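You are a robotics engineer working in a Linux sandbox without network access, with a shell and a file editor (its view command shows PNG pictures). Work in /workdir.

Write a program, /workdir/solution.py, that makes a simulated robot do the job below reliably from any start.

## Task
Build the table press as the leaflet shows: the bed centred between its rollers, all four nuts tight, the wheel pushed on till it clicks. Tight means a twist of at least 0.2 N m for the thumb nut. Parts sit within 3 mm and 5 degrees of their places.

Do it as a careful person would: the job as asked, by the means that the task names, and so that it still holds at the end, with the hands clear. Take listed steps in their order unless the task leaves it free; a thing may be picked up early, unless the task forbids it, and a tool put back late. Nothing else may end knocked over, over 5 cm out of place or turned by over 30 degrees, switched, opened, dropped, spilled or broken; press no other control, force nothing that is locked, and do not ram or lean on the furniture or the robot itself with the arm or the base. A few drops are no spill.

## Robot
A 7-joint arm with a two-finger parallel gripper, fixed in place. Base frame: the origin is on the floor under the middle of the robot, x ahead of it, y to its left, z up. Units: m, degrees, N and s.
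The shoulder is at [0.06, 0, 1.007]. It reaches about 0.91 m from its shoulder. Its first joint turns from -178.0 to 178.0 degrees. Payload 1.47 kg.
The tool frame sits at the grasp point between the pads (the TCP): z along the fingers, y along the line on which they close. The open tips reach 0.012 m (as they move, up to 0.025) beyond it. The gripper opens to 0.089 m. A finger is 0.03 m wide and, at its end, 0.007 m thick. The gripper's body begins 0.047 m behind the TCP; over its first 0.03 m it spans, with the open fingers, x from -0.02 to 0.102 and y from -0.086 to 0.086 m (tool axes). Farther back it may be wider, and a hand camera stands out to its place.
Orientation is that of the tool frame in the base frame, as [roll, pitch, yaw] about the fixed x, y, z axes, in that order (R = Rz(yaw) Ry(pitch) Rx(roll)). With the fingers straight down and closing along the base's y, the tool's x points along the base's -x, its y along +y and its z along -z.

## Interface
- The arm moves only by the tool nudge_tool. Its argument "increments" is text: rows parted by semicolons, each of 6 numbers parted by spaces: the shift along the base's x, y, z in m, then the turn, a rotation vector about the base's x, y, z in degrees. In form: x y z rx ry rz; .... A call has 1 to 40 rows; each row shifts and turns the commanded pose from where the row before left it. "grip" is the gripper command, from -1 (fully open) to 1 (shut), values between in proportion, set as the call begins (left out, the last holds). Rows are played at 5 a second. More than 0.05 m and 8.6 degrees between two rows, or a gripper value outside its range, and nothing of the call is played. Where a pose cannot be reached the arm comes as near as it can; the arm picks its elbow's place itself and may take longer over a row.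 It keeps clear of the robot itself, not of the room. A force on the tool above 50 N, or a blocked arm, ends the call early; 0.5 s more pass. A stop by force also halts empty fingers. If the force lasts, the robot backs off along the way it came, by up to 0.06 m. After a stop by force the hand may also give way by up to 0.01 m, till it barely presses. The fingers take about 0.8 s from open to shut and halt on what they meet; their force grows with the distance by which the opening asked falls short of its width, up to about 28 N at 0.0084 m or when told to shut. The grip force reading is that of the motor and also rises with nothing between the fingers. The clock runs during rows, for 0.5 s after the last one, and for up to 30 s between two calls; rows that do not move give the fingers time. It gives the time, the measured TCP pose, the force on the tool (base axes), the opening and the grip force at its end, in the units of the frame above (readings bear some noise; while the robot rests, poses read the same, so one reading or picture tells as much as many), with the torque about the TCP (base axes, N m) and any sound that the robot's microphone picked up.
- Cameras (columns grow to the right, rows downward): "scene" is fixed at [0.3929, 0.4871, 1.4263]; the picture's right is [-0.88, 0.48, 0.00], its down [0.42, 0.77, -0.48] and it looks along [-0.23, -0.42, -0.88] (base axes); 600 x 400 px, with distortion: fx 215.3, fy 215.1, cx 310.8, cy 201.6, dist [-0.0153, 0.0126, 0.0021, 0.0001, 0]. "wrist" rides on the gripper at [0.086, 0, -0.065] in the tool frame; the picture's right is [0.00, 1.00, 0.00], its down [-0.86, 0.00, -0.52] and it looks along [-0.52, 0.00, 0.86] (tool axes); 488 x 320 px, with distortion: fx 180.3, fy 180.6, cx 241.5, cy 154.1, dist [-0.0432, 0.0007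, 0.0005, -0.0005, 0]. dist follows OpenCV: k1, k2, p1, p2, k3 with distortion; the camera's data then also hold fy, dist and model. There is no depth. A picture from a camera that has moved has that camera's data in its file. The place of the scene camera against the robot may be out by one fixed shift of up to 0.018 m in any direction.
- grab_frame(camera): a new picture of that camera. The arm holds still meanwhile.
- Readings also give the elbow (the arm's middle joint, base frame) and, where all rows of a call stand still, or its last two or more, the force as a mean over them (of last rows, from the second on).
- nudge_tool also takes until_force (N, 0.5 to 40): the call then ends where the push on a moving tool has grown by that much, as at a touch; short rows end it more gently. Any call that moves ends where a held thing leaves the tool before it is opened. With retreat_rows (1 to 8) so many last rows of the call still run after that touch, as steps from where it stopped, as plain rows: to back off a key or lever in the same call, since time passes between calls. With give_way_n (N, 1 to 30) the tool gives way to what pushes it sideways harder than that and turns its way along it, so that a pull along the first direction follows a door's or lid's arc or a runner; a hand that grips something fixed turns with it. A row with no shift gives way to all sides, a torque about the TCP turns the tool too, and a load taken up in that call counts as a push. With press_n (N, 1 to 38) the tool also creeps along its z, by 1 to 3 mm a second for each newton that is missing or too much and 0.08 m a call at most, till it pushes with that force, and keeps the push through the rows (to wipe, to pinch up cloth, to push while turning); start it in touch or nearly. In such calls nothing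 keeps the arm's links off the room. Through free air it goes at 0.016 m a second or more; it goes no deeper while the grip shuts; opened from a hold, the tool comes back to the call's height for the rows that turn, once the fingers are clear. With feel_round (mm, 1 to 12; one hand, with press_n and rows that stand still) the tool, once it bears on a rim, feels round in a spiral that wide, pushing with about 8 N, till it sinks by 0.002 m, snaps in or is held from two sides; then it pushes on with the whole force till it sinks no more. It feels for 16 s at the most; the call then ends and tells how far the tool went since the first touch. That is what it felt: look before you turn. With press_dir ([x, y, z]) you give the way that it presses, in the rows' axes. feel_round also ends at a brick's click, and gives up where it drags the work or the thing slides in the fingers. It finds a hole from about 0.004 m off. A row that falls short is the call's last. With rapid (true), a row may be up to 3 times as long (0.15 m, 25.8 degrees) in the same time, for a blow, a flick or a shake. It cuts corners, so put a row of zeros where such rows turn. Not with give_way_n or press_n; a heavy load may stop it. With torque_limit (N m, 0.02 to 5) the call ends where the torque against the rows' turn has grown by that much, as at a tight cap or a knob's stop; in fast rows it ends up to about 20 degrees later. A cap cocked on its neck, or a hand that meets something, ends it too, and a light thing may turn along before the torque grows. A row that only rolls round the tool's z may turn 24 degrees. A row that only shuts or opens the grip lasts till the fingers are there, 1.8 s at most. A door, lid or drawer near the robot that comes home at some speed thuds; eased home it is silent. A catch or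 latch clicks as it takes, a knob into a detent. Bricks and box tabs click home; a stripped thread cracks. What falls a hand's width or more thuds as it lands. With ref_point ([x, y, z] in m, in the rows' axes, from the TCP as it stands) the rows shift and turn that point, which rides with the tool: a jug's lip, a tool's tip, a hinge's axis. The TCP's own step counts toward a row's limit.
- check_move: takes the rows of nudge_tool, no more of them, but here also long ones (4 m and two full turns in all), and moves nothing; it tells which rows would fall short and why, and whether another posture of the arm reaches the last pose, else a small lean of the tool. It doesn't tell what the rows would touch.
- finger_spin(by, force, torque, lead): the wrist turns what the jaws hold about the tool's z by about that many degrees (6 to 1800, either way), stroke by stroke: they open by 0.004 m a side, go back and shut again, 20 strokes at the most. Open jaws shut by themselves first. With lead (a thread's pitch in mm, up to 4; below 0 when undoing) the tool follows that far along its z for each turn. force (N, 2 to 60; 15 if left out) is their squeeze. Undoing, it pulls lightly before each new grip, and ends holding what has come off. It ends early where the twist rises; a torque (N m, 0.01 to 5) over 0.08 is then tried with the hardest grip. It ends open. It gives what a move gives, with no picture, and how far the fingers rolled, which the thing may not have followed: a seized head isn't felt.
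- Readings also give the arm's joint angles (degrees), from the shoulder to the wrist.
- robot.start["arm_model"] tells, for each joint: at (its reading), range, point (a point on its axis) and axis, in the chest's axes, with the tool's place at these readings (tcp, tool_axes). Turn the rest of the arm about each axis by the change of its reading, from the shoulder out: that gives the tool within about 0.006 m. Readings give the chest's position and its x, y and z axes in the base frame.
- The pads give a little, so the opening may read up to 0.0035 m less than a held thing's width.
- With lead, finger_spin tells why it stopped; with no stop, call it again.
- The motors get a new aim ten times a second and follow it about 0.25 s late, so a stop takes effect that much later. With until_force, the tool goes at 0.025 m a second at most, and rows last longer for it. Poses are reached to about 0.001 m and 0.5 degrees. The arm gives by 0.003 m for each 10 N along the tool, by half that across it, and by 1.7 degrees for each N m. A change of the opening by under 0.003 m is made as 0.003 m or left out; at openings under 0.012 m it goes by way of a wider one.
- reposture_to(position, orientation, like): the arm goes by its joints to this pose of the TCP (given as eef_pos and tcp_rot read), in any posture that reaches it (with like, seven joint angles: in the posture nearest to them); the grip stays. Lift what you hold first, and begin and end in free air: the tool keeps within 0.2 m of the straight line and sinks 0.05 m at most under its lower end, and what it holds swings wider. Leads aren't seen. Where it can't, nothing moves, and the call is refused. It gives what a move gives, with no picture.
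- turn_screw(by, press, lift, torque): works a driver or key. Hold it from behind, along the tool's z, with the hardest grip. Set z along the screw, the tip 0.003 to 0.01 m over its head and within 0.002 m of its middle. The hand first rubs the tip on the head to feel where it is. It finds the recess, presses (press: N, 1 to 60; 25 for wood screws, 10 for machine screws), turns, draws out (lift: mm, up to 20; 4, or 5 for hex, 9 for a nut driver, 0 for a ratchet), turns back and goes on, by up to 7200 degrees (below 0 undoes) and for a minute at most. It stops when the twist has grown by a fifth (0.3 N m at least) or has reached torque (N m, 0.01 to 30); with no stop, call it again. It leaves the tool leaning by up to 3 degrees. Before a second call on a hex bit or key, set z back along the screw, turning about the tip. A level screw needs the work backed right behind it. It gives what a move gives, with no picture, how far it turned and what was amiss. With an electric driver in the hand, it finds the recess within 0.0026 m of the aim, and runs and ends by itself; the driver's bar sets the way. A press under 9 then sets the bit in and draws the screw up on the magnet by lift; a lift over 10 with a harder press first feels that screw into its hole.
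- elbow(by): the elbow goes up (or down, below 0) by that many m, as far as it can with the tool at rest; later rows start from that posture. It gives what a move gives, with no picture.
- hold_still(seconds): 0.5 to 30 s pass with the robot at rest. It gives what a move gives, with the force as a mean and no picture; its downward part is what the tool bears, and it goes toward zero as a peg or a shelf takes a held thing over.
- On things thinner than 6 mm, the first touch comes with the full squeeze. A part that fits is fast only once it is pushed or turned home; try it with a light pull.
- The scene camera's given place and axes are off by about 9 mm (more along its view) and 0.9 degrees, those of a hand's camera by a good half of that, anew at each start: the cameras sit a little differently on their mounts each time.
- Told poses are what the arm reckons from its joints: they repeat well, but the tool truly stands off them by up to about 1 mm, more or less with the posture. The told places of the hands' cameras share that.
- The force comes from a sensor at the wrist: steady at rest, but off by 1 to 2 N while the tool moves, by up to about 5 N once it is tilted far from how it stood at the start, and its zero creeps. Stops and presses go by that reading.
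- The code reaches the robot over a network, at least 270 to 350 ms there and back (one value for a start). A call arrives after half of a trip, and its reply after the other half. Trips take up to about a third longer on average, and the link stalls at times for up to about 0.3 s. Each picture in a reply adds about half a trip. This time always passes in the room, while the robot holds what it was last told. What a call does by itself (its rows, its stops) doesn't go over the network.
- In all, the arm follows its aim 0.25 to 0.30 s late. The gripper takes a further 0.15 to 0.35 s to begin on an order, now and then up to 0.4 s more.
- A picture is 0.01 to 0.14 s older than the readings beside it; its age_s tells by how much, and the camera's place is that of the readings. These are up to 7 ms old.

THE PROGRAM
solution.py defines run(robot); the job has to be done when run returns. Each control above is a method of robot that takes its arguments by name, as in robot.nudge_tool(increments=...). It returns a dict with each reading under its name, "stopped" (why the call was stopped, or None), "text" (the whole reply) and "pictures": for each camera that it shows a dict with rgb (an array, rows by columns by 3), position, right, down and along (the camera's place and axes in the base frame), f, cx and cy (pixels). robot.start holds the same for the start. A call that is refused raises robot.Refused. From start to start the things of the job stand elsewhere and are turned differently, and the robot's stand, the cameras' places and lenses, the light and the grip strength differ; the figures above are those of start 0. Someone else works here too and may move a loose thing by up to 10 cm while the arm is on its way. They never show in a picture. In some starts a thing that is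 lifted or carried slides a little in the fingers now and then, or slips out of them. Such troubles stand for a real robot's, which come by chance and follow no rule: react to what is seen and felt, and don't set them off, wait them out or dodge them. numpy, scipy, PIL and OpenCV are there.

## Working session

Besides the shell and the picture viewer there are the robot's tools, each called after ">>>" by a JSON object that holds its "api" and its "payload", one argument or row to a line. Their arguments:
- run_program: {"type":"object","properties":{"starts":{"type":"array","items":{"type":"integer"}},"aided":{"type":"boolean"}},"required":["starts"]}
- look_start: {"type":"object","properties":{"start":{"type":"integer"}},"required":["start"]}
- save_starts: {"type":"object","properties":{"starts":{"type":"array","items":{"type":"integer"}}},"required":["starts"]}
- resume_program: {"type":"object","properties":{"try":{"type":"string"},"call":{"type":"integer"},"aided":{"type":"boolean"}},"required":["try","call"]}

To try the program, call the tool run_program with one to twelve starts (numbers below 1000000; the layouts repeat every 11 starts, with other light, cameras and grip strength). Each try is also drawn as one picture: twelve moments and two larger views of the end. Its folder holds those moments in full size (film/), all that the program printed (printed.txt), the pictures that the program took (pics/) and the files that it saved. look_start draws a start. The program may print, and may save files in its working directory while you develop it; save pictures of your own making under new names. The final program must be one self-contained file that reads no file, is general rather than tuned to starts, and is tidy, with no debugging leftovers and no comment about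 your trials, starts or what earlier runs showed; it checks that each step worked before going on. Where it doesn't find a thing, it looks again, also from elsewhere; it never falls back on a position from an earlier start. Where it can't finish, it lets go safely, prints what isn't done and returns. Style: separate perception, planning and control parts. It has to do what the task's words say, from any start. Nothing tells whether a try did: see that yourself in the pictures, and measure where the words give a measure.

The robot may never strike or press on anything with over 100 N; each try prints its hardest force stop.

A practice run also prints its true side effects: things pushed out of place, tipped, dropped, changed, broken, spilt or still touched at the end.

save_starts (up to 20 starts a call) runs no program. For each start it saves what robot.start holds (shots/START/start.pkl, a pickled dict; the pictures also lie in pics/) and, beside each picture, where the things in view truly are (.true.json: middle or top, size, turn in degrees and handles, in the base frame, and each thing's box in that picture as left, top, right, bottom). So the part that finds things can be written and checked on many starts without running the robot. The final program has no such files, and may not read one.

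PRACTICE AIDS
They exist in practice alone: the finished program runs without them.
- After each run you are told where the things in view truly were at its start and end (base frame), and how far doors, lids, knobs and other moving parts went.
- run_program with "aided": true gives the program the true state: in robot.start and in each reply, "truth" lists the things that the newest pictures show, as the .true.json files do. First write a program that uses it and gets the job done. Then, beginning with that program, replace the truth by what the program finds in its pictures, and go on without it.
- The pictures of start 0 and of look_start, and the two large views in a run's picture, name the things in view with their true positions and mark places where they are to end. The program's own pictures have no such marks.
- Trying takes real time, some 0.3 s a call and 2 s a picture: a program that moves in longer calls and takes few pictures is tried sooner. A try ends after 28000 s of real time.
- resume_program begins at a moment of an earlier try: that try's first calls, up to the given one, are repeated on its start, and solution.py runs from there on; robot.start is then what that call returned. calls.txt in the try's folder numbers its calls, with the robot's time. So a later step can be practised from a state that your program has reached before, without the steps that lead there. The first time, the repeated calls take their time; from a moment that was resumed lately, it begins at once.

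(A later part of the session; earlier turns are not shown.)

```bash
cd /workdir/dev; cat src/f_plan*
```

```text
# =============================================================================
# 3. Planning
# =============================================================================

BENCH = box(4000, 4000, (-200, 0)).at(shift(0, 0, BENCH_HEIGHT))
CRUISING_HEIGHT = BENCH_HEIGHT + 0.165      # things are carried above all that may stand on the bench
BACK_OFF = 0.05                             # from where the hand goes straight in to a grasp
NEAR_MISS = 1.2 * MM                        # the least room that the fingers may leave
DETOURS = [(0, 0), (0, 0.04), (0.04, 0.09), (0.04, -0.04), (0.08, 0.16), (0.14, 0.24)]     # farther up, and inward
UNREACHABLE = 1000.0


def obstacles(room, *without):
    return BENCH + room.solids(*without).boxed()


def room_left(solids, poses, others, enough=0.03):
    """The room that some solids leave to others at each of many poses."""
    poses = np.reshape(poses, (-1, 4, 4))
    return solids.at_each(poses).gaps(others, enough).reshape(len(poses), len(solids)).min(1)


class Kinematics:
    """The arm with its elbow up, in the upright plane through the shoulder and the wrist."""

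    def __init__(self, model, chest, tool):
        self.home, self.limits, self.tool = np.array(model['at']), np.array(model['range']), tool
        self.points, self.axes = carry(chest, model['point']), unit(model['axis']) @ chest[:3, :3].T
        self.shoulder = self.points[0]

    def chain(self, angles):
        """For rows of joint angles: the tool's poses, and the joints' places and axes."""
        turned = np.radians(np.reshape(angles, (-1, 7)) - self.home)[..., None, None]
        motion, points, axes = np.tile(np.eye(4), (len(turned), 1, 1)), [], []
        for k, (point, axis) in enumerate(zip(self.points, self.axes)):
            points.append(motion[:, :3, :3] @ point + motion[:, :3, 3])
            axes.append(motion[:, :3, :3] @ axis)
            spin = np.zeros((4, 4))
            spin[:3, :3] = np.cross(np.eye(3), axis)
            spin[:3, 3] = np.cross(point, axis)
            motion = motion @ (np.eye(4) + np.sin(turned[:, k]) * spin + (1 - np.cos(turned[:, k])) * (spin @ spin))
        return motion @ self.tool, np.stack(points, 1), np.stack(axes, 1)

    def solve(self, tools):
        """Joint angles for tool poses, and how awkward each posture is."""
        tools = np.reshape(tools, (-1, 4, 4))
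        wrist = tools[:, :3, 3] - 0.25 * tools[:, :3, 2] - self.shoulder
        facing = np.degrees(np.arctan2(wrist[:, 1], wrist[:, 0]))
        roll = np.degrees(np.arctan2(tools[:, 1, 0] + tools[:, 0, 1], tools[:, 0, 0] - tools[:, 1, 1]))
        angles = np.tile([0.0, 15, 0, 85, 0, 70, 0], (len(tools), 1))
        angles[:, 0], angles[:, 6] = facing, wrap(facing - roll)
        free = [0, 1, 3, 4, 5, 6]
        for _ in range(16):
            reached, points, axes = self.chain(angles)
            swing = np.cross(reached[:, :3, :3], tools[:, :3, :3], axis=1).sum(2) / 2
            miss = np.c_[tools[:, :3, 3] - reached[:, :3, 3], 0.3 * swing]
            effect = np.concatenate([np.cross(axes, reached[:, None, :3, 3] - points), 0.3 * axes], 2)[:, free]
            step = np.degrees(np.linalg.solve(effect @ np.swapaxes(effect, 1, 2) + 1e-4 * np.eye(6), effect @ miss[..., None]))[..., 0]
            angles[:, free] += step / np.maximum(np.abs(step).max(1, keepdims=True) / 25, 1)
        angles[:, 6] = wrap(angles[:, 6])
        elbow, twisted, bent, rolled = angles[:, 3], np.abs(angles[:, 4]), angles[:, 5], np.abs(angles[:, 6])
        excess = np.array([(70 - elbow) / 35, (twisted - 40) / 40, (40 - bent) / 25, (bent - 125) / 25, (rolled - 100) / 45])
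        lean = np.degrees(np.arccos(np.clip(-tools[:, 2, 2], -1, 1)))
        awkward = (np.maximum(excess, 0) ** 2).sum(0) + (lean / 45) ** 2
        possible = ((np.linalg.norm(miss, axis=1) < 0.2 * MM) & (elbow > 36) & (bent > 12) & (rolled < 170)
                    & (angles > self.limits[:, 0] + 4).all(1) & (angles < self.limits[:, 1] - 4).all(1))
        return angles, np.where(possible, awkward, UNREACHABLE)

    def forearm_room(self, angles, others):
        """The room that the forearm and the wrist's bend leave, for rows of joint angles."""
        _, points, axes = self.chain(angles)
        along, across = axes[:, 4], axes[:, 5]
        wrists = np.tile(np.eye(4), (len(points), 1, 1))
        wrists[:, :3] = np.stack([np.cross(across, along), across, along, points[:, 4]], -1)
        return room_left(box(100, 100, (-380, 0)) + box(110, 150, 110), wrists, others)

    def outward(self, point):
        return unit((point - self.shoulder) * [1, 1, 0])


# ---- paths ----

def lowest(solids, tool):
    return -solids.at(tool).extent(-Z)


def eased(rows):
    """Shares of a way of so many rows at full speed, easing in and out."""
    return (1 - np.cos(np.linspace(0, np.pi, int(1.7 * rows) + 3))) / 2


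def line(arm, start, goal, step=0.04):
    """Tool poses and joint angles along a straight leg."""
    tools = np.array([blend(start, goal, share) for share in eased(distance(start, goal) / step)])
    return tools, arm.solve(tools)[0]


def swing(arm, start, goal, step=0.04):
    """Tool poses and joint angles along a leg on which all the joints turn evenly."""
    first, last = arm.solve([start, goal])[0]
    tools = arm.chain(np.linspace(first, last, 6))[0]
    rows = sum(max(distance(a, b), angle(a, b) * 0.0053) for a, b in zip(tools, tools[1:])) / step
    angles = first + eased(rows)[:, None] * (last - first)
    return arm.chain(angles)[0], angles


def plan_route(arm, start, goal, body, others):
    """Legs, each a row of tool poses, along which the hand and its load clear everything; or None."""
    def spare(tools, angles):
        return min(room_left(body, tools, others).min(), arm.forearm_room(angles, others).min())

    def ways_up(tool, margin):
        rise = max(CRUISING_HEIGHT - lowest(body, tool), 0)
        tops = [shift((rise + extra) * Z - inward * arm.outward(tool[:3, 3])) @ tool for extra, inward in DETOURS]
        return [(k, top) for k, (top, awkward) in enumerate(zip(tops, arm.solve(tops)[1]))
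                if awkward < UNREACHABLE and spare(*line(arm, tool, top, 0.02)) >= margin]

    ends = [spare(tool, arm.solve(tool)[0]) for tool in (start, goal)]
    margins = [min(0.015, gap - 0.3 * abs(gap) - 1 * MM) for gap in ends]
    if distance(start, goal) < 0.2 and spare(*swing(arm, start, goal, 0.02)) >= min(margins):
        return [swing(arm, start, goal)[0]]
    pairs = itertools.product(ways_up(start, margins[0]), ways_up(goal, margins[1]))
    for (_, up), (_, down) in sorted(pairs, key=lambda pair: pair[0][0] + pair[1][0]):
        if spare(*swing(arm, up, down, 0.02)) >= 0.022:
            legs = [line(arm, start, up), swing(arm, up, down), line(arm, down, goal)]
            return [tools for tools, angles in legs if np.ptp(angles, axis=0).max() > 0.05]
    return None


# ---- viewpoints ----

def tool_facing(outward, lean, sway=0, roll=0):
    """The tool pointing down, leaning outward and sideways, with its camera rolled from the outer side."""
    side = np.cross(Z, outward)
    return turn(side, -lean) @ turn(outward, sway) @ turn(Z, roll) @ pose(np.c_[outward, -side, -Z])


def survey_poses(arm, mount, round_number):
    """Tool poses from which the camera sweeps the bench; later rounds look from elsewhere."""
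    rings = [[(0.45, 27, range(10, 90, 25)), (0.62, 36, range(92, 0, -22))],
             [(0.52, 36, range(-25, 120, 24)), (0.66, 30, range(103, -20, -22))],
             [(0.45, 27, range(-110, 140, 30)), (0.62, 36, range(125, -120, -30))]][round_number]
    poses = []
    for radius, lean, bearings in rings:
        for bearing in bearings:
            outward = turn(Z, bearing)[:3, 0]
            tool = tool_facing(outward, lean)
            eye = arm.shoulder * [1, 1, 0] + radius * outward + (BENCH_HEIGHT + 0.37) * Z
            poses.append(shift(eye - carry(tool, mount.place[:3, 3])) @ tool)
    return poses


def viewpoints(arm, mount, point, span, body, others, count, avoid=()):
    """Tool poses from which the camera sees a point from well-spread sides."""
    outward, tools = arm.outward(point), []
    for lean, sway, roll, farther in itertools.product((-20, 0, 20, 40, 55), (-25, 0, 25), range(-120, 121, 30), (0, 0.03, 0.06, 0.11)):
        tool = tool_facing(outward, lean, sway, roll)
        tools.append((shift(point - carry(tool @ mount.place, [0, -0.1 * span, span + farther])) @ tool, farther))
    tools, farther = (np.array(column) for column in zip(*tools))
    angles, awkward = arm.solve(tools)
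    eyes = (tools @ mount.place)[:, :3, 3]
    sights = unit(eyes - point)
    cost = awkward + 14 * farther + 3 * np.maximum(0.6 - sights[:, 2], 0)
    good = np.flatnonzero(awkward < UNREACHABLE)
    good = good[room_left(body, tools[good], others) > 0.022]
    good = good[arm.forearm_room(angles[good], others) > 0.022]
    hidden = others.cross(point + 0.02 * sights[good], eyes[good])[:, ~others.grown(3 * MM).cross(point[None], point + 1e-7)[0]]
    cost[good] += 3 * hidden.any(1)
    chosen, taken = [], [unit(eye - point) for eye in avoid]
    while len(chosen) < min(count, len(good)):
        apart = np.degrees(np.arccos(np.clip(sights[good] @ np.reshape(taken, (-1, 3)).T, -1, 1))).min(1, initial=50)
        preference = 0 if taken else 0.3 * np.abs(np.abs(angles[good, 6]) - 60) / 60
        chosen.append(good[(cost[good] + preference + 4 * (1 - apart / 50) ** 2).argmin()])
        taken.append(sights[chosen[-1]])
    return [tools[k] for k in sorted(chosen, key=lambda k: angles[k, 6])]


# ---- grasps ----

ASIDE = np.r_[-48:-15:6, -12:13:3, 18:49:6] * MM        # places of the pads' middle beside that of a patch
BITES = np.r_[4:13:1.5, 15:34:4] * MM                   # and depths of their tips


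@dataclass(eq=False)
class GraspFamily:
    """Grasps that differ only in where the pads lie: the tool's poses in the part's frame, and their merits."""
    hold: Hold
    tools: np.ndarray
    shallow: np.ndarray         # a cost for a short bite
    lever: np.ndarray           # from the middle of the contact to the middle of the part
    span: np.ndarray            # of the contact


def opened(width, gap=4 * MM):
    return round(min(width + 2 * gap, WIDEST), 4)


def going_in(tools):
    """Poses along the hand's straight way in to each of some grasps."""
    return np.array([tools @ shift(0, 0, -back) for back in (0, 0.012, 0.03, BACK_OFF)])


@functools.lru_cache(None)
def grasp_families(part):
    families, own = [], part.shape.solids.boxed()
    for hold, side, slant in itertools.product(part.holds, SIDES, np.arange(0, 360, 7.5 if part in (WHEEL, BLOCK) else 15)):
        ahead = turn(hold.axis, slant)[:3, :3] @ (X if hold.axis[2] else -Z)
        axes = np.c_[np.cross(side * hold.axis, ahead), side * hold.axis, ahead]
        spots = np.vstack([centre + list(itertools.product(*(spread(h, 1.5 * MM) for h in half * (hold.axis < 1))))
                           for centre, half in zip(hold.patch.centre, hold.patch.half)]) @ axes
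        across, level, deep = spots.T
        rows = []
        for x, bite in itertools.product(across.mean() + ASIDE, BITES):
            under = np.abs(across - x) < 14 * MM
            tip = deep[under].min(initial=1) + bite
            touched = spots[under & (deep < tip - 1 * MM)]
            if len(touched) >= 6:
                tool = pose(axes, axes @ [x, level.mean(), tip - tip_reach(hold.width)])
                aside = (touched[:, 0].mean() - x) / (12 * MM)
                rows.append((tool, hold.cost + (5 * MM / bite) ** 2 + 0.3 * aside ** 2,
                             part.shape.centroid - axes @ touched.mean(0), np.linalg.norm(touched.std(0))))
        tools, shallow, lever, span = (np.array(column) for column in zip(*rows))
        fits = room_left(hand(opened(hold.width)), going_in(tools), own, 0.003).reshape(4, -1).min(0) > NEAR_MISS
        fits &= room_left(hand(opened(hold.width, 1 * MM)), tools, own, 0.003) > 0.5 * MM
        if fits.any():
            families.append(GraspFamily(hold, tools[fits], shallow[fits], lever[fits], span[fits]))
    return families


def equal_poses(part, where, round_about=None):
    """All the poses, in steps of 15 degrees for what is round, that place a part as one pose does."""
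    axis = part.round_about if round_about is None else round_about
    if axis is None:
        return np.array([where @ t for t in part.alike])
    flips = [t for t in part.alike if angle_of(t[:3, :3] @ axis, axis) > 90] + [pose()]
    return np.array([where @ t @ turn(axis, a) for t in flips for a in range(0, 360, 15)])


@dataclass(eq=False)
class Station:
    """Where a part is taken or put: its equal poses, and the straight way along which it leaves or comes."""
    poses: np.ndarray
    way: np.ndarray
    others: Solids
    exact: bool = False         # no grasp in which the part may swivel
    spun: bool = False          # only grasps along the part's axis

    def __post_init__(self):
        self.known, self.served = {}, None

    def reachable(self, arm, families):
        """For each family of grasps, the poses that the arm can serve, as (awkwardness, index), best first."""
        if self.served is not None:
            return self.served
        middles = np.array([family.tools[np.argmin(family.shallow / family.span)] for family in families])
        tools = self.poses[None] @ middles[:, None]
        allowed = np.array([family.hold.exact or not self.exact for family in families])
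        downward = np.nonzero((tools[..., 2, 2] < (-0.99 if self.spun else -0.3)) & allowed[:, None])
        awkward = np.full(tools.shape[:2], UNREACHABLE)
        if len(downward[0]):
            awkward[downward] = arm.solve(tools[downward])[1]
        self.served = [sorted((cost, k) for k, cost in enumerate(row) if cost < UNREACHABLE) for row in awkward]
        return self.served

    def costs(self, part, family, k):
        """What each grasp of a family costs at one of the poses, for lack of room and for the twist of the weight."""
        if (family, k) not in self.known:
            where = self.poses[k]
            tools = where @ family.tools
            spare = room_left(hand(opened(family.hold.width)), tools, self.others, 0.005)
            if self.spun:
                spare[np.linalg.norm(family.tools[:, :2, 3], axis=1) > 1 * MM] = 0
            free = np.flatnonzero(spare > NEAR_MISS)
            if len(free):
                poses = [*going_in(tools[free])[1:], *(shift(self.way * share) @ tools[free] for share in (0.3, 0.6, 1))]
                along = room_left(hand(opened(family.hold.width)), np.array(poses), self.others, 0.005).reshape(len(poses), -1)
                spare[free] = np.minimum(spare[free], along.min(0))
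            lever = np.abs(np.cross(family.lever, where[2, :3]) @ family.tools[0, :3, 1])
            twisting = (0.15 + part.weight) * (lever + 4 * MM) / family.span
            self.known[family, k] = np.where(spare > NEAR_MISS, twisting + 0.4 * (1 - spare / 0.005) ** 2, UNREACHABLE)
        return self.known[family, k]

    def serves(self, arm, tool):
        """Whether the arm can go in to a grasp and along the way."""
        angles, awkward = arm.solve([tool, tool @ shift(0, 0, -BACK_OFF), shift(self.way) @ tool])
        return awkward.max() < UNREACHABLE and np.ptp(angles[:, 6]) < 90 and arm.forearm_room(angles, self.others).min() > 0.008


@dataclass(eq=False)
class Transfer:
    """How a part is taken from one pose to another."""
    cost: float
    hold: Hold
    grasp: np.ndarray
    source: np.ndarray
    target: np.ndarray
    lift: np.ndarray


def plan_transfer(arm, part, source, target, shunned=(), limit=30.0):
    """The best one grasp that serves two stations, but for tool poses that are shunned; or None."""
    families = grasp_families(part)
    options = [(take + put, family, i, j)
               for family, takes, puts in zip(families, source.reachable(arm, families), target.reachable(arm, families))
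               for (take, i), (put, j) in itertools.product(takes, puts)]
    best = None
    for awkward, family, i, j in sorted(options, key=lambda option: option[0]):
        if awkward > (best.cost - 0.3 if best else limit):
            break
        costs = awkward + family.shallow + source.costs(part, family, i)
        if costs.min() < (best.cost if best else limit):
            costs = costs + target.costs(part, family, j)
            for k in np.argsort(costs)[:4]:
                take, put = source.poses[i] @ family.tools[k], target.poses[j] @ family.tools[k]
                if (costs[k] < (best.cost if best else limit) and source.serves(arm, take) and target.serves(arm, put)
                        and not any(angle(take, tool) < 10 and distance(take, tool) < 0.01 for tool in shunned)):
                    best = Transfer(costs[k], family.hold, family.tools[k], source.poses[i], target.poses[j], source.way)
    return best


def taking(part, where, others):
    """The station of a loose part, which is lifted till it is clear of what is round it."""
    rises = np.arange(0.03, 0.135, 0.01)
    clear = room_left(part.shape.solids, [shift(rise * Z) @ where for rise in rises], others) > 0.5 * MM
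    return Station(equal_poses(part, where), rises[clear.argmax()] * Z, others)


def seating(seat, press, others):
    poses = equal_poses(seat.part, press.target(seat), Z if seat.part is WHEEL else None)
    return Station(poses, press.way(seat) * (seat.entry + 0.007), others, True, seat.part is NUT)


def staging_spots(arm, room, thing):
    """A few bare places on the bench within easy reach, the best first."""
    cells = room.cells.reshape(-1, 2)
    taken = room.solids(thing).grown(4 * MM).contain(np.c_[cells, np.full(len(cells), BENCH_HEIGHT + 4 * MM)])
    free = room.bare & ~taken.reshape(room.bare.shape)
    margin = cv2.distanceTransform(free.astype(np.uint8), cv2.DIST_L2, 5).ravel() * CELL
    reach = np.linalg.norm(cells - arm.shoulder[:2], axis=1)
    merit = np.minimum(margin, thing.part.shape.radius + 0.045) - 0.25 * np.maximum(np.abs(reach - 0.5) - 0.08, 0)
    merit[margin < 0.7 * thing.part.shape.radius + 6 * MM] = -1
    spots = []
    while len(spots) < 3 and merit.max() > -1:
        spots.append(cells[merit.argmax()])
        merit[np.linalg.norm(cells - spots[-1], axis=1) < 0.12] = -1
    return spots


def plan_staging(arm, room, thing, target, shunned=()):
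    """The first of two or three transfers by which a part reaches its target over a bare place, and their cost."""
    part, others = thing.part, obstacles(room, thing)
    source, best = taking(part, thing.pose, others), (None, UNREACHABLE)

    def stations(spot, ups):
        poses = [shift(*spot, BENCH_HEIGHT) @ lying for lying in lying_poses(part, ups)[::4]]
        spare = room_left(part.shape.solids, np.array(poses), room.solids(thing))
        return [taking(part, where, others) for where, gap in zip(poses, spare) if gap > 5 * MM]

    def cheapest(start, middles, onward, avoid=()):
        firsts = [(plan_transfer(arm, part, start, middle, avoid), middle) for middle in middles]
        found = (None, UNREACHABLE)
        for first, middle in sorted((pair for pair in firsts if pair[0]), key=lambda pair: pair[0].cost):
            if first.cost + 3 < found[1]:
                found = min(found, (first, first.cost + onward(middle)), key=lambda pair: pair[1])
        return found

    def home(station):
        transfer = plan_transfer(arm, part, station, target)
        return transfer.cost if transfer else UNREACHABLE

    for spot in staging_spots(arm, room, thing):
        upright = stations(spot, [Z])
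        found = cheapest(source, upright, home, shunned)
        if found[1] > 10 and angle_of(thing.pose[:3, 2], Z) > 45:
            sideways = stations(spot, [up for up in part.ups if up[2] == 0])
            found = min(found, cheapest(source, sideways, lambda station: 2 + cheapest(station, upright, home)[1], shunned),
                        key=lambda pair: pair[1])
        best = min(best, found, key=lambda pair: pair[1])
        if best[1] < 12:
            break
    return best


def plan_fetch(arm, room, thing, target, shunned=()):
    """The next transfer that brings a thing nearer to its target, and whether it ends there; or None."""
    direct = plan_transfer(arm, thing.part, taking(thing.part, thing.pose, obstacles(room, thing)), target, shunned)
    if direct is None or direct.cost > 6:
        staged, cost = plan_staging(arm, room, thing, target, shunned)
        if staged and (direct is None or cost < direct.cost):
            return staged, False
    return direct, True


def plan_parking(arm, room, thing, held, body):
    """A pose on a bare place in which a thing can be set down as it is held; or None."""
    others = obstacles(room, thing)
    for spot in staging_spots(arm, room, thing):
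        poses = np.array([shift(*spot, BENCH_HEIGHT) @ turn(Z, yaw) @ lying_poses(thing.part, [up])[0]
                          for up in thing.part.ups[:thing.part.usual_ups] for yaw in range(0, 360, 15)])
        poses = np.array([nearest_alike(thing.part, where, turn(Z, heading(where[:3, 0]) - heading(thing.pose[:3, 0])) @ thing.pose)
                          for where in poses])
        tools = poses @ inverse(held)
        cost = arm.solve(tools)[1] + 40 * (room_left(body, tools, others) < 0.5 * MM)
        cost += 40 * (room_left(thing.part.shape.solids, poses, room.solids(thing)) < 4 * MM)
        if cost.min() < 40:
            return poses[cost.argmin()]
    return None


def plan_elbow_room(arm, room, press, tool, body):
    """Poses along which the hand can draw the press till the wheel's seat is within its reach; none if it already is."""
    start, seat = press.base.pose, SEATS[-1]
    finished = joined([BASE.shape.solids] + [other.part.shape.solids.at(other.place) for other in SEATS[:-1]]).boxed()
    staying, loose = BENCH + solids_of(room.all(LEAFLET, BOARD)), room.solids(*press.things)
    sources = [taking(WHEEL, wheel.pose, staying) for wheel in room.all(WHEEL)]
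    moves = sorted(itertools.product((0, -0.025, -0.045, -0.065, -0.085), (0, 0.02, -0.02), (0, 14, -14, 27, -27)),
                   key=lambda move: np.hypot(*move[:2]) + abs(move[2]) * MM)
    best = (UNREACHABLE, [])
    for source, (x, y, yaw) in itertools.product(sources, moves):
        where = start @ shift(x, y, 0) @ turn(Z, yaw)
        path = straight(start, where, 3 * MM, 1.5) if x or y or yaw else []
        effort = 4 * bool(path) + 40 * np.hypot(x, y)
        if effort + 3 > best[0]:
            break
        if path:
            tools = np.array(path) @ inverse(start) @ tool
            if (room_left(BASE.shape.solids, path[1:], loose).min() < min(4 * MM, room_left(BASE.shape.solids, start, loose)[0])
                    or room_left(body, tools, loose).min() < 4 * MM or arm.solve(tools)[1].max() > 10
                    or min(room.inside_edge(corner) for corner in BASE.shape.solids.at(where).centre) < 0.025):
                continue
        target = Station(equal_poses(WHEEL, where @ seat.place, Z), where[:3, :3] @ seat.way * (seat.entry + 0.012),
                         staying.grown(2 * MM) + finished.at(where), True)
        transfer = plan_transfer(arm, WHEEL, source, target)
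        if transfer and transfer.cost + effort < best[0]:
            best = (transfer.cost + effort, path)
    return best[1]


def search_pattern(directions):
    """Shifts, the smallest first, among which a part that has missed a gap finds it."""
    if len(directions) == 1:
        return [directions[0] * side * step * 0.6 * MM for step in range(1, 6) for side in SIDES]
    rings = ((0.8, 6), (1.6, 12), (2.5, 16))
    return [radius * MM * (np.cos(a) * directions[0] + np.sin(a) * directions[1])
            for radius, count in rings for a in np.arange(count) * 2 * np.pi / count]
```

```bash
cd /workdir/dev; cat src/g_control.py
```

```text
# =============================================================================
# 4. Control
# =============================================================================

GIVE = 0.15 * MM        # per newton across the tool
GIVE_TURNING = 1.7      # degrees per newton metre
TIGHT = 0.35            # N m, with a margin over what the leaflet asks
LEAD = 1.6              # mm by which the hand sinks for each turn of a nut


class Setback(Exception):
    """A move or a check failed; the step may be tried again."""


def tool_pose(reply):
    return pose(Rotation.from_euler('xyz', reply['tcp_rot'], degrees=True).as_matrix(), reply['eef_pos'])


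def rows_through(poses):
    steps = (np.r_[b[:3, 3] - a[:3, 3], np.degrees(rotation_vector(b[:3, :3] @ a[:3, :3].T))] for a, b in zip(poses, poses[1:]))
    return '; '.join(' '.join(f'{value:.6f}' for value in step) for step in steps)


def squared(seen, planned):
    """How a thing sits once the pads have squared it: as planned across them, and as it was seen along them."""
    motion = seen @ inverse(planned)
    return shift((carry(motion, PADS) - PADS) * [1, 0, 1]) @ turn(Y, np.degrees(rotation_vector(motion)[1]), PADS) @ planned


@dataclass(eq=False)
class Load:
    """A thing in the fingers."""
    thing: Thing
    pose: np.ndarray        # in the tool's frame
    width: float

    def __post_init__(self):
        self.expected = self.pose

    def update(self, view, screen=Solids()):
        """Sees how the thing sits now. Small changes count as errors of the view and don't add up."""
        part = self.thing.part
        self.pose = measure_held(part, self.expected, view, screen).pose
        self.thing.pose = view.tool @ self.pose
        off, turned = mismatch(part, self.pose, self.expected)
        if off > 1.3 * MM or turned > 2:
            self.expected = self.pose

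    def tool_for(self, where):
        return where @ inverse(self.pose)


class Arm:
    """The robot's controls, with its latest readings."""

    def __init__(self, robot):
        self.robot, self.load, self.dropped = robot, None, None
        self.shut = self.clicked = False
        start = robot.start
        self.read(start)
        self.model = Kinematics(start['arm_model'], pose(np.transpose(start['chest axes']), start['chest position']), self.tool)
        self.mount = Mount(inverse(self.tool) @ camera_pose(start['pictures']['wrist']))

    def call(self, control, **arguments):
        try:
            return getattr(self.robot, control)(**arguments)
        except self.robot.Refused as refusal:
            raise Setback(f'the robot refused a move ({refusal})') from None

    def read(self, reply):
        self.tool, self.angles = tool_pose(reply), np.array(reply['joint angles'])
        self.force, self.moment = np.array(reply['wrist_force']), np.array(reply['moment'])
        self.opening = round(float(np.clip(reply['gripper_width'], 0, WIDEST)), 4)
        self.stopped = reply['stopped']
        self.clicked |= bool(re.search(r'heard:.*(snap|click)', reply['text']))
        if self.load:
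            self.load.thing.pose = self.tool @ self.load.pose

    @property
    def carried(self):
        return self.load.thing.part.shape.solids.at(self.load.pose) if self.load else Solids()

    @property
    def body(self):
        """The hand and its load, in the tool's frame."""
        return hand(self.opening) + self.carried.boxed()

    def picture(self):
        picture = self.call('grab_frame', camera='wrist')['pictures']['wrist']
        return View(picture, self.mount, self.tool[:3, 3], self.opening, self.carried)

    def play(self, poses, **options):
        """Leads the tool through poses and lets it come to rest. Tells whether it got through without a stop."""
        poses = [self.tool, *(step for a, b in zip([self.tool, *poses], poses) for step in straight(a, b, 0.048, 8.4)), poses[-1]]
        for k in range(0, len(poses) - 1, 40):
            self.read(self.call('nudge_tool', increments=rows_through(poses[k:k + 41]), **options))
            if self.load and self.opening < self.load.width - 3 * MM:
                self.lose_hold()
            if self.stopped:
                return False
        return True

    def lose_hold(self):
        """The fingers have closed further: either the load is gone, or they have it by a thinner place."""
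        load, self.load = self.load, None
        self.rest()
        if self.opening < 3 * MM:
            self.dropped = load.thing
            raise Setback(f'the {load.thing.part.name} slipped out of the fingers')
        load.width, self.load = self.opening, load
        raise Setback(f'the {load.thing.part.name} has shifted in the fingers')

    def go(self, goal, step=0.012, force=12):
        """Goes straight to a pose, unless it meets something."""
        return self.play(straight(self.tool, goal, step), until_force=force)

    def rest(self):
        """Stands still, so that the force reads true."""
        self.play([self.tool] * 3)

    def repose(self, tool):
        """Goes to a pose by the joints, ending with the elbow up."""
        self.read(self.call('reposture_to', position=tool[:3, 3].tolist(), like=self.model.solve(tool)[0][0].tolist(),
                            orientation=Rotation.from_matrix(tool[:3, :3]).as_euler('xyz', degrees=True).tolist()))

    def travel(self, goal, others):
        """Goes to a pose round the obstacles, feeling its way where it comes down among them."""
        legs = plan_route(self.model, self.tool, goal, self.body, others)
        if legs is None:
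            raise Setback('no clear way for the hand')
        for tools in legs:
            heights = [lowest(self.body, tool) for tool in tools]
            low = min(heights) < CRUISING_HEIGHT - 0.03 and heights[-1] < heights[0] + 0.03
            if not self.play(tools[1:], **({'until_force': 12} if low else {})):
                self.go(shift(0.03 * Z) @ self.tool, force=25)
                raise Setback('the hand met something on its way')
            if abs(self.angles[2]) > 40 and heights[-1] > CRUISING_HEIGHT - 0.005:
                with contextlib.suppress(Setback):
                    self.repose(shift(0.04 * Z) @ self.tool)
        if distance(self.tool, goal) > 3 * MM or angle(self.tool, goal) > 1.5:
            self.go(goal)
        if distance(self.tool, goal) > 6 * MM or angle(self.tool, goal) > 3:
            raise Setback('the arm fell short')

    def set_opening(self, opening):
        self.load, self.shut = None, opening == 0
        self.read(self.call('nudge_tool', increments='0 0 0 0 0 0', grip=1 - 2 * opening / WIDEST))

    def grip(self, thing, hold, grasp):
        """Shuts the fingers on a thing, and checks by their opening that they have it."""
        seen = inverse(self.tool) @ thing.pose
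        self.set_opening(0)
        self.rest()
        slack = 3 * MM if hold.exact else 12 * MM
        if not hold.width - 3 * MM - slack < self.opening < hold.width + slack:
            raise Setback(f'the fingers missed the {thing.part.name}')
        self.load = Load(thing, squared(seen, inverse(grasp)), self.opening)

    def give_way(self, way, free_force, free_moment):
        """Yields to what pushes the tool across a way, or twists it."""
        self.rest()
        force, moment = self.force - free_force, self.moment - free_moment
        force = force - way * (force @ way)
        self.play([twist(np.r_[GIVE * force, np.radians(GIVE_TURNING) * moment], self.tool[:3, 3]) @ self.tool])

    def slide_to(self, wanted):
        """Slides the load, which rests on something level, to a pose."""
        for _ in range(4):
            where = self.load.thing.pose
            off, yaw = (wanted - where)[:3, 3] * [1, 1, 0], wrap(heading(wanted[:3, 0]) - heading(where[:3, 0]))
            if np.linalg.norm(off) < 0.4 * MM or not self.go(shift(off) @ turn(Z, yaw, where[:3, 3]) @ self.tool, 1 * MM, 20):
                break

    def relax(self):
        """Takes back a level push, so that nothing springs when the fingers open."""
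        self.rest()
        if np.linalg.norm(self.force[:2]) > 3:
            self.play([shift(GIVE * self.force * [1, 1, 0]) @ self.tool])

    def feel_for_gap(self, way, shifts):
        """From a touch on a rim, taps round about. Tells whether the load sank in somewhere."""
        touch = self.tool
        for offset in shifts:
            above = shift(1.5 * MM * way + offset) @ touch
            self.play([shift((above[:3, 3] - self.tool[:3, 3]) @ way * way) @ self.tool, above])
            self.go(shift(-4.5 * MM * way) @ above, 0.8 * MM, 3)
            if (touch[:3, 3] - self.tool[:3, 3]) @ way > 2 * MM:
                return True
        return False

    def spin(self, degrees):
        """Turns the nut between the fingers, following it along its thread. Tells whether it came tight."""
        self.load, self.shut = None, False
        self.read(self.call('finger_spin', by=degrees, force=15, torque=TIGHT, lead=LEAD * np.sign(degrees)))
        return 'torque' in (self.stopped or '')
```

```bash
cd /workdir/dev; cat src/h_job.py
```

```text
# =============================================================================
# 5. The job
# =============================================================================

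TRIES = 7
ON_SEAT = (2.7 * MM, 3.2 * MM, 5)       # how far a part may seem off its seat: sideways, in height and in degrees


class Job:
    """Builds the press, seat by seat."""

    def __init__(self, robot):
        self.arm = Arm(robot)
        self.room = self.press = None
        self.done = []                          # the seats whose parts have been checked
        self.shunned = []                       # tool poses at which a grasp came to nothing
        self.picked = collections.Counter()     # how often each thing has been tried

    # ---- looking ----

    def travel(self, goal):
        held = self.arm.load and self.arm.load.thing
        self.arm.travel(goal, obstacles(self.room, held) if self.room else BENCH)

    def pictures_from(self, tools):
        """Views, with the fingers out of the way, from as many of some tool poses as the arm gets to."""
        views = []
        for tool in tools:
            with contextlib.suppress(Setback):
                self.travel(tool)
                if self.arm.opening < WIDEST - 5 * MM:
                    self.arm.set_opening(WIDEST)
                views.append(self.arm.picture())
        if not views:
            raise Setback('no viewpoint is within reach')
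        return views

    def look_at(self, point, span, count):
        arm = self.arm
        tools = viewpoints(arm.model, arm.mount, point, span, hand(WIDEST) + fingers(arm.opening), obstacles(self.room), count)
        if len(tools) > 1 and angle(arm.tool, tools[-1]) < angle(arm.tool, tools[0]):
            tools.reverse()
        return self.pictures_from(tools)

    def survey(self):
        """Finds all the things, looking from elsewhere while any is lacking, and calibrates the camera on the base."""
        arm, views = self.arm, []
        for sweep in range(3):
            tools = survey_poses(arm.model, arm.mount, sweep)
            if not views:
                arm.repose(tools[0])
            views += self.pictures_from(tools)
            arm.mount.balance(views)
            self.room = Room(views)
            if take_stock(self.room, views):
                break
        if not self.room.all(BASE):
            raise Setback('the base is not to be seen')
        self.press = Press(self.room.all(BASE)[0])
        self.view_press(self.press.base.middle, 0.24, 2)
        base = self.press.base
        calibrate(base, self.look_at(base.middle - 0.03 * Z, 0.2, 6), self.room.solids(base, BOARD))

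    def view_press(self, point, span, count):
        """Views of a point on the press. They settle where the press stands, even if it has been moved."""
        press, own = self.press, carry(inverse(self.press.base.pose), point)
        for _ in range(3):
            views = self.look_at(carry(press.base.pose, own), span, count)
            if press.follow(views, self.room):
                return views
            press.find_again(self.look_at(press.base.middle, 0.3, 3), self.room)
        raise Setback('the press is not to be found')

    def confirm(self, thing):
        """Measures a loose thing from close by, or forgets it if it isn't there."""
        with contextlib.suppress(Setback):
            if recognise(thing, self.look_at(thing.middle, 0.09 + 1.2 * thing.part.shape.radius, 3), self.room):
                tell_apart(self.room)
                return True
        self.room.things.remove(thing)
        return False

    def search_for(self, part, spot):
        """Finds a part that has been moved or has fallen, round a spot and then all over the bench."""
        arm, room, spot = self.arm, self.room, np.r_[spot[:2], BENCH_HEIGHT]
        views, refuted = [], []
        for sweep, radius in enumerate((0.16, 0.45, 1.2, 1.2)):
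            views += self.pictures_from(survey_poses(arm.model, arm.mount, sweep - 1)) if sweep else self.look_at(spot, 0.28, 4)
            for thing in find(look_alikes(part), 2, views, spot, radius, room, any_way_up=True):
                if all(np.linalg.norm(thing.middle - place) > 0.02 for place in refuted):
                    refuted.append(thing.middle)
                    room.things.append(thing)
                    if self.confirm(thing):
                        return
        raise Setback(f'the {part.name} is not to be found')

    def choose(self, part, thing=None):
        """A loose part of a kind, freshly measured: the one given, or one that lies on the press, or the least tried."""
        base = self.press.base
        for _ in range(6):
            loose = [other for other in self.room.all(part) if other not in self.press.things]
            if not loose:
                self.search_for(part, base.middle)
                continue
            if thing not in loose:
                thing = min(loose, key=lambda other: (not self.press.bears(other), self.picked[other], distance(other.pose, base.pose)))
            if not self.confirm(thing):
                self.search_for(part, thing.middle)
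            elif thing.part is part:
                return thing
        raise Setback(f'no {part.name} is to be seen')

    # ---- taking and putting ----

    def reach_for(self, thing, grasp, width):
        """Brings the open fingers round a thing, after a last look at it."""
        arm = self.arm
        arm.set_opening(opened(width))
        self.travel(grasp @ shift(0, 0, -BACK_OFF))
        where = still_there(thing, arm.picture(), self.room)
        if where is None:
            raise Setback(f'the {thing.part.name} has been moved')
        grasp, thing.pose = shift(where[:3, 3] - thing.pose[:3, 3]) @ grasp, where
        arm.go(grasp @ shift(0, 0, -0.03), force=6)
        if not arm.go(grasp, 2 * MM, 5) and distance(arm.tool, grasp) > 2 * MM:
            self.shunned.append(grasp)
            raise Setback(f'the fingers met something beside the {thing.part.name}')

    def take(self, thing, transfer):
        """Grasps a thing, lifts it and sees how it sits in the fingers."""
        arm, thing.pose = self.arm, transfer.source
        self.reach_for(thing, transfer.source @ transfer.grasp, transfer.hold.width)
        arm.grip(thing, transfer.hold, transfer.grasp)
        if not arm.go(shift(transfer.lift) @ arm.tool, 4 * MM, 20):
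            arm.rest()
            arm.load = None
            raise Setback(f'the {thing.part.name} is stuck')
        if transfer.hold.exact:
            self.see_load()

    def see_load(self):
        view = self.arm.picture()
        self.arm.load.update(view, self.room.solids(self.arm.load.thing, BOARD))
        return view

    def let_go(self):
        arm = self.arm
        if arm.shut:
            arm.set_opening(opened(arm.opening + 1 * MM))
        arm.go(arm.tool @ shift(0, 0, -BACK_OFF), 5 * MM)

    def set_down(self, where):
        """Puts the load on the bench."""
        arm = self.arm
        goal = arm.load.tool_for(where)
        self.travel(shift(0.035 * Z) @ goal)
        arm.go(shift(0.018 * Z) @ goal, force=5)
        arm.go(shift(-0.015 * Z) @ goal, 1 * MM, 3)
        self.let_go()

    def park(self):
        """Puts the load on a bare place, to be taken anew."""
        arm, load = self.arm, self.arm.load
        arm.go(shift(taking(load.thing.part, load.thing.pose, obstacles(self.room, load.thing)).way) @ arm.tool, 3 * MM, 20)
        self.see_load()
        where = plan_parking(arm.model, self.room, load.thing, load.pose, hand(opened(load.width)))
        if where is not None:
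            self.set_down(where)

    def free_hand(self):
        """Gets the hand empty and clear, whatever it was doing."""
        arm = self.arm
        with contextlib.suppress(Setback):
            if arm.load:
                self.park()
        with contextlib.suppress(Setback):
            if arm.load:
                arm.go(shift((BENCH_HEIGHT - lowest(arm.body, arm.tool) - 0.01) * Z) @ arm.tool, 2 * MM, 3)
        with contextlib.suppress(Setback):
            self.let_go()

    def fetch(self, seat):
        """Takes a part in a grasp that suits its seat, setting it down and taking it anew if need be."""
        thing = None
        for _ in range(4):
            thing = self.choose(seat.part, thing)
            self.picked[thing] += 1
            target = seating(seat, self.press, obstacles(self.room, thing))
            transfer, final = plan_fetch(self.arm.model, self.room, thing, target, self.shunned)
            if transfer is None:
                self.shunned.clear()
                raise Setback(f'no grasp suits the {seat.part.name}')
            self.take(thing, transfer)
            if final:
                return transfer
            self.set_down(transfer.target)
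        raise Setback(f'the {seat.part.name} does not come within reach')

    # ---- seating ----

    def aim(self, seat, planned):
        """From a new picture, the tool's pose at which the load will sit on its seat."""
        arm, press, view = self.arm, self.press, self.see_load()
        if not press.follow([view], self.room):
            raise Setback('the press has been moved')
        for carrier in seat.carriers:
            press.refine(carrier, [view], self.room, 0.4)
        goal = arm.load.tool_for(press.target(seat) @ planned)
        cramped = room_left(hand(opened(arm.load.width, 2 * MM)), goal, obstacles(self.room, arm.load.thing))[0] < -0.5 * MM
        off_axis = np.linalg.norm(arm.load.pose[:2, 3]) > 1.5 * MM or angle_of(goal[:3, 2], -Z) > 2.5
        if cramped or (seat.part is NUT and off_axis):
            raise Setback(f'the {seat.part.name} has slid in the fingers')
        return goal

    def bring(self, seat, planned):
        """Brings the load in line with its seat, just short of it. Gives the tool's pose at the seat."""
        way, goal = self.press.way(seat), self.arm.load.tool_for(self.press.target(seat) @ planned)
        lead_in = 0.025 * Z if seat.part is not WHEEL else 0.009 * way
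        self.travel(shift(seat.entry * way + lead_in) @ goal)
        for height in (0.008, 0.004):
            goal = self.aim(seat, planned)
            self.arm.go(shift((seat.entry + height) * way) @ goal, 2 * MM, 4)
        return goal

    def slide_in(self, seat, goal, down_to):
        """Slides the load on to its seat, feeling for the gap at a rim and yielding where it binds. Tells if it got there."""
        arm, way = self.arm, self.press.way(seat)

        def height():
            return (arm.tool[:3, 3] - goal[:3, 3]) @ way

        arm.rest()
        free, force, arm.clicked = (arm.force, arm.moment), 3, False
        for _ in range(10):
            stages = [(min(seat.rims) * MM - 5 * MM, 1 * MM), (down_to + 5 * MM, 2 * MM), (down_to - 2 * MM, 1 * MM)]
            for end, step in stages:
                if down_to - 3 * MM < end < height() and not arm.go(shift(end * way) @ goal, step, force):
                    break
            if height() < down_to + 2.4 * MM or (seat.part is WHEEL and arm.clicked):
                return True
            rim = min(seat.rims, key=lambda rim: abs(rim * MM - height()))
            directions = [self.press.base.pose[:3, :3] @ direction for direction in seat.rims[rim]]
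            if height() > rim * MM - 3 * MM:
                if not arm.feel_for_gap(way, search_pattern(directions)):
                    break
            else:
                arm.give_way(way, *free)
                force = min(force + 4, 19)
            goal = shift(-height() * way) @ arm.tool
        return height() < down_to + 7 * MM and seat.part is not NUT

    def place(self, seat, planned):
        """Puts the load on its seat, drawing back and aiming anew if it doesn't go."""
        down_to = {NUT: seat.entry - 1 * MM, WHEEL: 3 * MM}.get(seat.part, 0)
        for _ in range(2):
            goal = self.bring(seat, planned)
            if self.slide_in(seat, goal, down_to):
                return goal
            self.draw_back(seat, goal)
        raise Setback(f'the {seat.part.name} does not go on to its seat')

    def draw_back(self, seat, goal):
        arm, way = self.arm, self.press.way(seat)
        arm.go(shift((seat.entry + 0.009 - (arm.tool[:3, 3] - goal[:3, 3]) @ way) * way) @ arm.tool, 2 * MM, 20)

    def make_room(self):
        """Draws the press by the frame in the hand, if the wheel couldn't be put on where it stands."""
        arm, press = self.arm, self.press
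        path = plan_elbow_room(arm.model, self.room, press, arm.tool, hand(arm.opening))
        if path:
            held = inverse(press.base.pose) @ arm.tool
            arm.play([where @ held for where in path], until_force=35)
            press.move_to(on_bench(arm.tool @ inverse(held)))
            arm.relax()

    def click_home(self, seat, goal):
        """Pushes the wheel along its axle, harder each time, till it clicks."""
        arm, way = self.arm, self.press.way(seat)
        for force in (4, 10, 17, 25, 35):
            if not arm.clicked:
                arm.go(shift(-(5 * MM + 2 * GIVE * force) * way) @ goal, 0.8 * MM, force)
        arm.relax()
        if not arm.clicked:
            self.draw_back(seat, goal)
            raise Setback('the wheel does not click')

    def tighten(self, seat):
        """Spins a nut down till it is tight. One that jams on its way is undone a little and spun down again."""
        arm, nut, grasp, jammed = self.arm, self.press.fitted[seat], self.arm.tool, False
        above = grasp[2, 3] - nut.pose[2, 3]
        for _ in range(3):
            if jammed:
                arm.spin(-540)
            tight = any(arm.spin(1800) for _ in range(5))
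            nut.pose = self.press.target(seat)
            self.let_go()
            height = self.sound(seat)
            if tight and height < ON_SEAT[1]:
                return
            jammed = tight
            grasp = pose(grasp[:3, :3], nut.pose[:3, 3] + above * Z)
            self.reach_for(nut, grasp, NUT.holds[0].width)
        raise Setback('the nut does not come tight')

    def sound(self, seat):
        """Looks at the part on a seat, and gives its height over it."""
        thing = self.press.fitted[seat]
        views = self.view_press(thing.middle, 0.12 + seat.part.shape.radius, 2)
        if self.press.sound(seat, views, self.room) < SEEN:
            raise Setback(f'the {seat.part.name} is not to be seen on its seat')
        return self.press.height(seat)

    def fit_part(self, seat):
        """One step of the leaflet, from finding the part to seeing it in its place."""
        arm, press = self.arm, self.press
        transfer = self.fetch(seat)
        thing = arm.load.thing
        goal = self.place(seat, inverse(press.target(seat)) @ transfer.target)
        press.fitted[seat] = thing
        if seat.part is NUT:
            self.tighten(seat)
        else:
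            if seat is SEATS[0]:
                self.make_room()
            if seat is BED_SEAT:
                arm.slide_to(press.bed_place())
            if seat.part is WHEEL:
                self.click_home(seat, goal)
            self.let_go()
            self.sound(seat)
        self.verify(seat)

    def centre_bed(self, tolerance):
        """Shifts the bed by a handle till it lies in the middle."""
        arm, press, bed = self.arm, self.press, self.press.fitted[BED_SEAT]
        for _ in range(3):
            if press.misfit(BED_SEAT)[0] < tolerance:
                return
            here, there = (Station(where[None], 0 * Z, obstacles(self.room, bed)) for where in (bed.pose, press.bed_place()))
            transfer = plan_transfer(arm.model, BED, here, there)
            if transfer is None:
                return
            self.reach_for(bed, bed.pose @ transfer.grasp, transfer.hold.width)
            arm.grip(bed, transfer.hold, transfer.grasp)
            arm.slide_to(press.bed_place())
            self.let_go()
            self.sound(BED_SEAT)

    def verify(self, seat):
        if seat is BED_SEAT:
            self.centre_bed(1.2 * MM)
        if np.greater(self.press.misfit(seat), ON_SEAT).any():
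            raise Setback(f'the {seat.part.name} is off its seat')

    def retrieve(self, seat):
        """Finds what has fallen out of the fingers. Tells whether it has simply dropped into its place."""
        thing, press, self.arm.dropped = self.arm.dropped, self.press, None
        target = press.target(seat)
        if np.linalg.norm(np.cross(thing.pose[:3, 3] - target[:3, 3], press.way(seat))) < 6 * MM:
            press.fitted[seat], thing.pose = thing, nearest_alike(seat.part, target, thing.pose)
            with contextlib.suppress(Setback):
                self.sound(seat)
                if seat.part in (NUT, WHEEL):
                    del press.fitted[seat]
                    return False
                return True
            del press.fitted[seat]
        self.room.things.remove(thing)
        self.search_for(thing.part, thing.middle)
        return False

    def persist(self, seat):
        """Does a step, and after a setback frees the hand and begins it anew."""
        for attempt in range(TRIES):
            try:
                if self.arm.dropped and self.retrieve(seat):
                    return self.verify(seat)
                if attempt:
                    self.view_press(self.press.base.middle, 0.24, 2)
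                return self.fit_part(seat)
            except Setback as setback:
                print(f'Setback: {setback}.')
                self.press.fitted.pop(seat, None)
                self.free_hand()
        raise Setback(f'the {seat.part.name} would not go on')

    def build(self):
        if self.press is None:
            self.survey()
        for seat in SEATS[len(self.done):]:
            self.persist(seat)
            self.done.append(seat)
        self.sound(BED_SEAT)
        self.centre_bed(2.2 * MM)


def run(robot):
    job = Job(robot)
    try:
        job.build()
        print('The press is built.')
    except Setback as setback:
        lacking = ', '.join(seat.part.name for seat in SEATS if seat not in job.done)
        print(f'Stopped: {setback}. Not fitted: {lacking}.')
```

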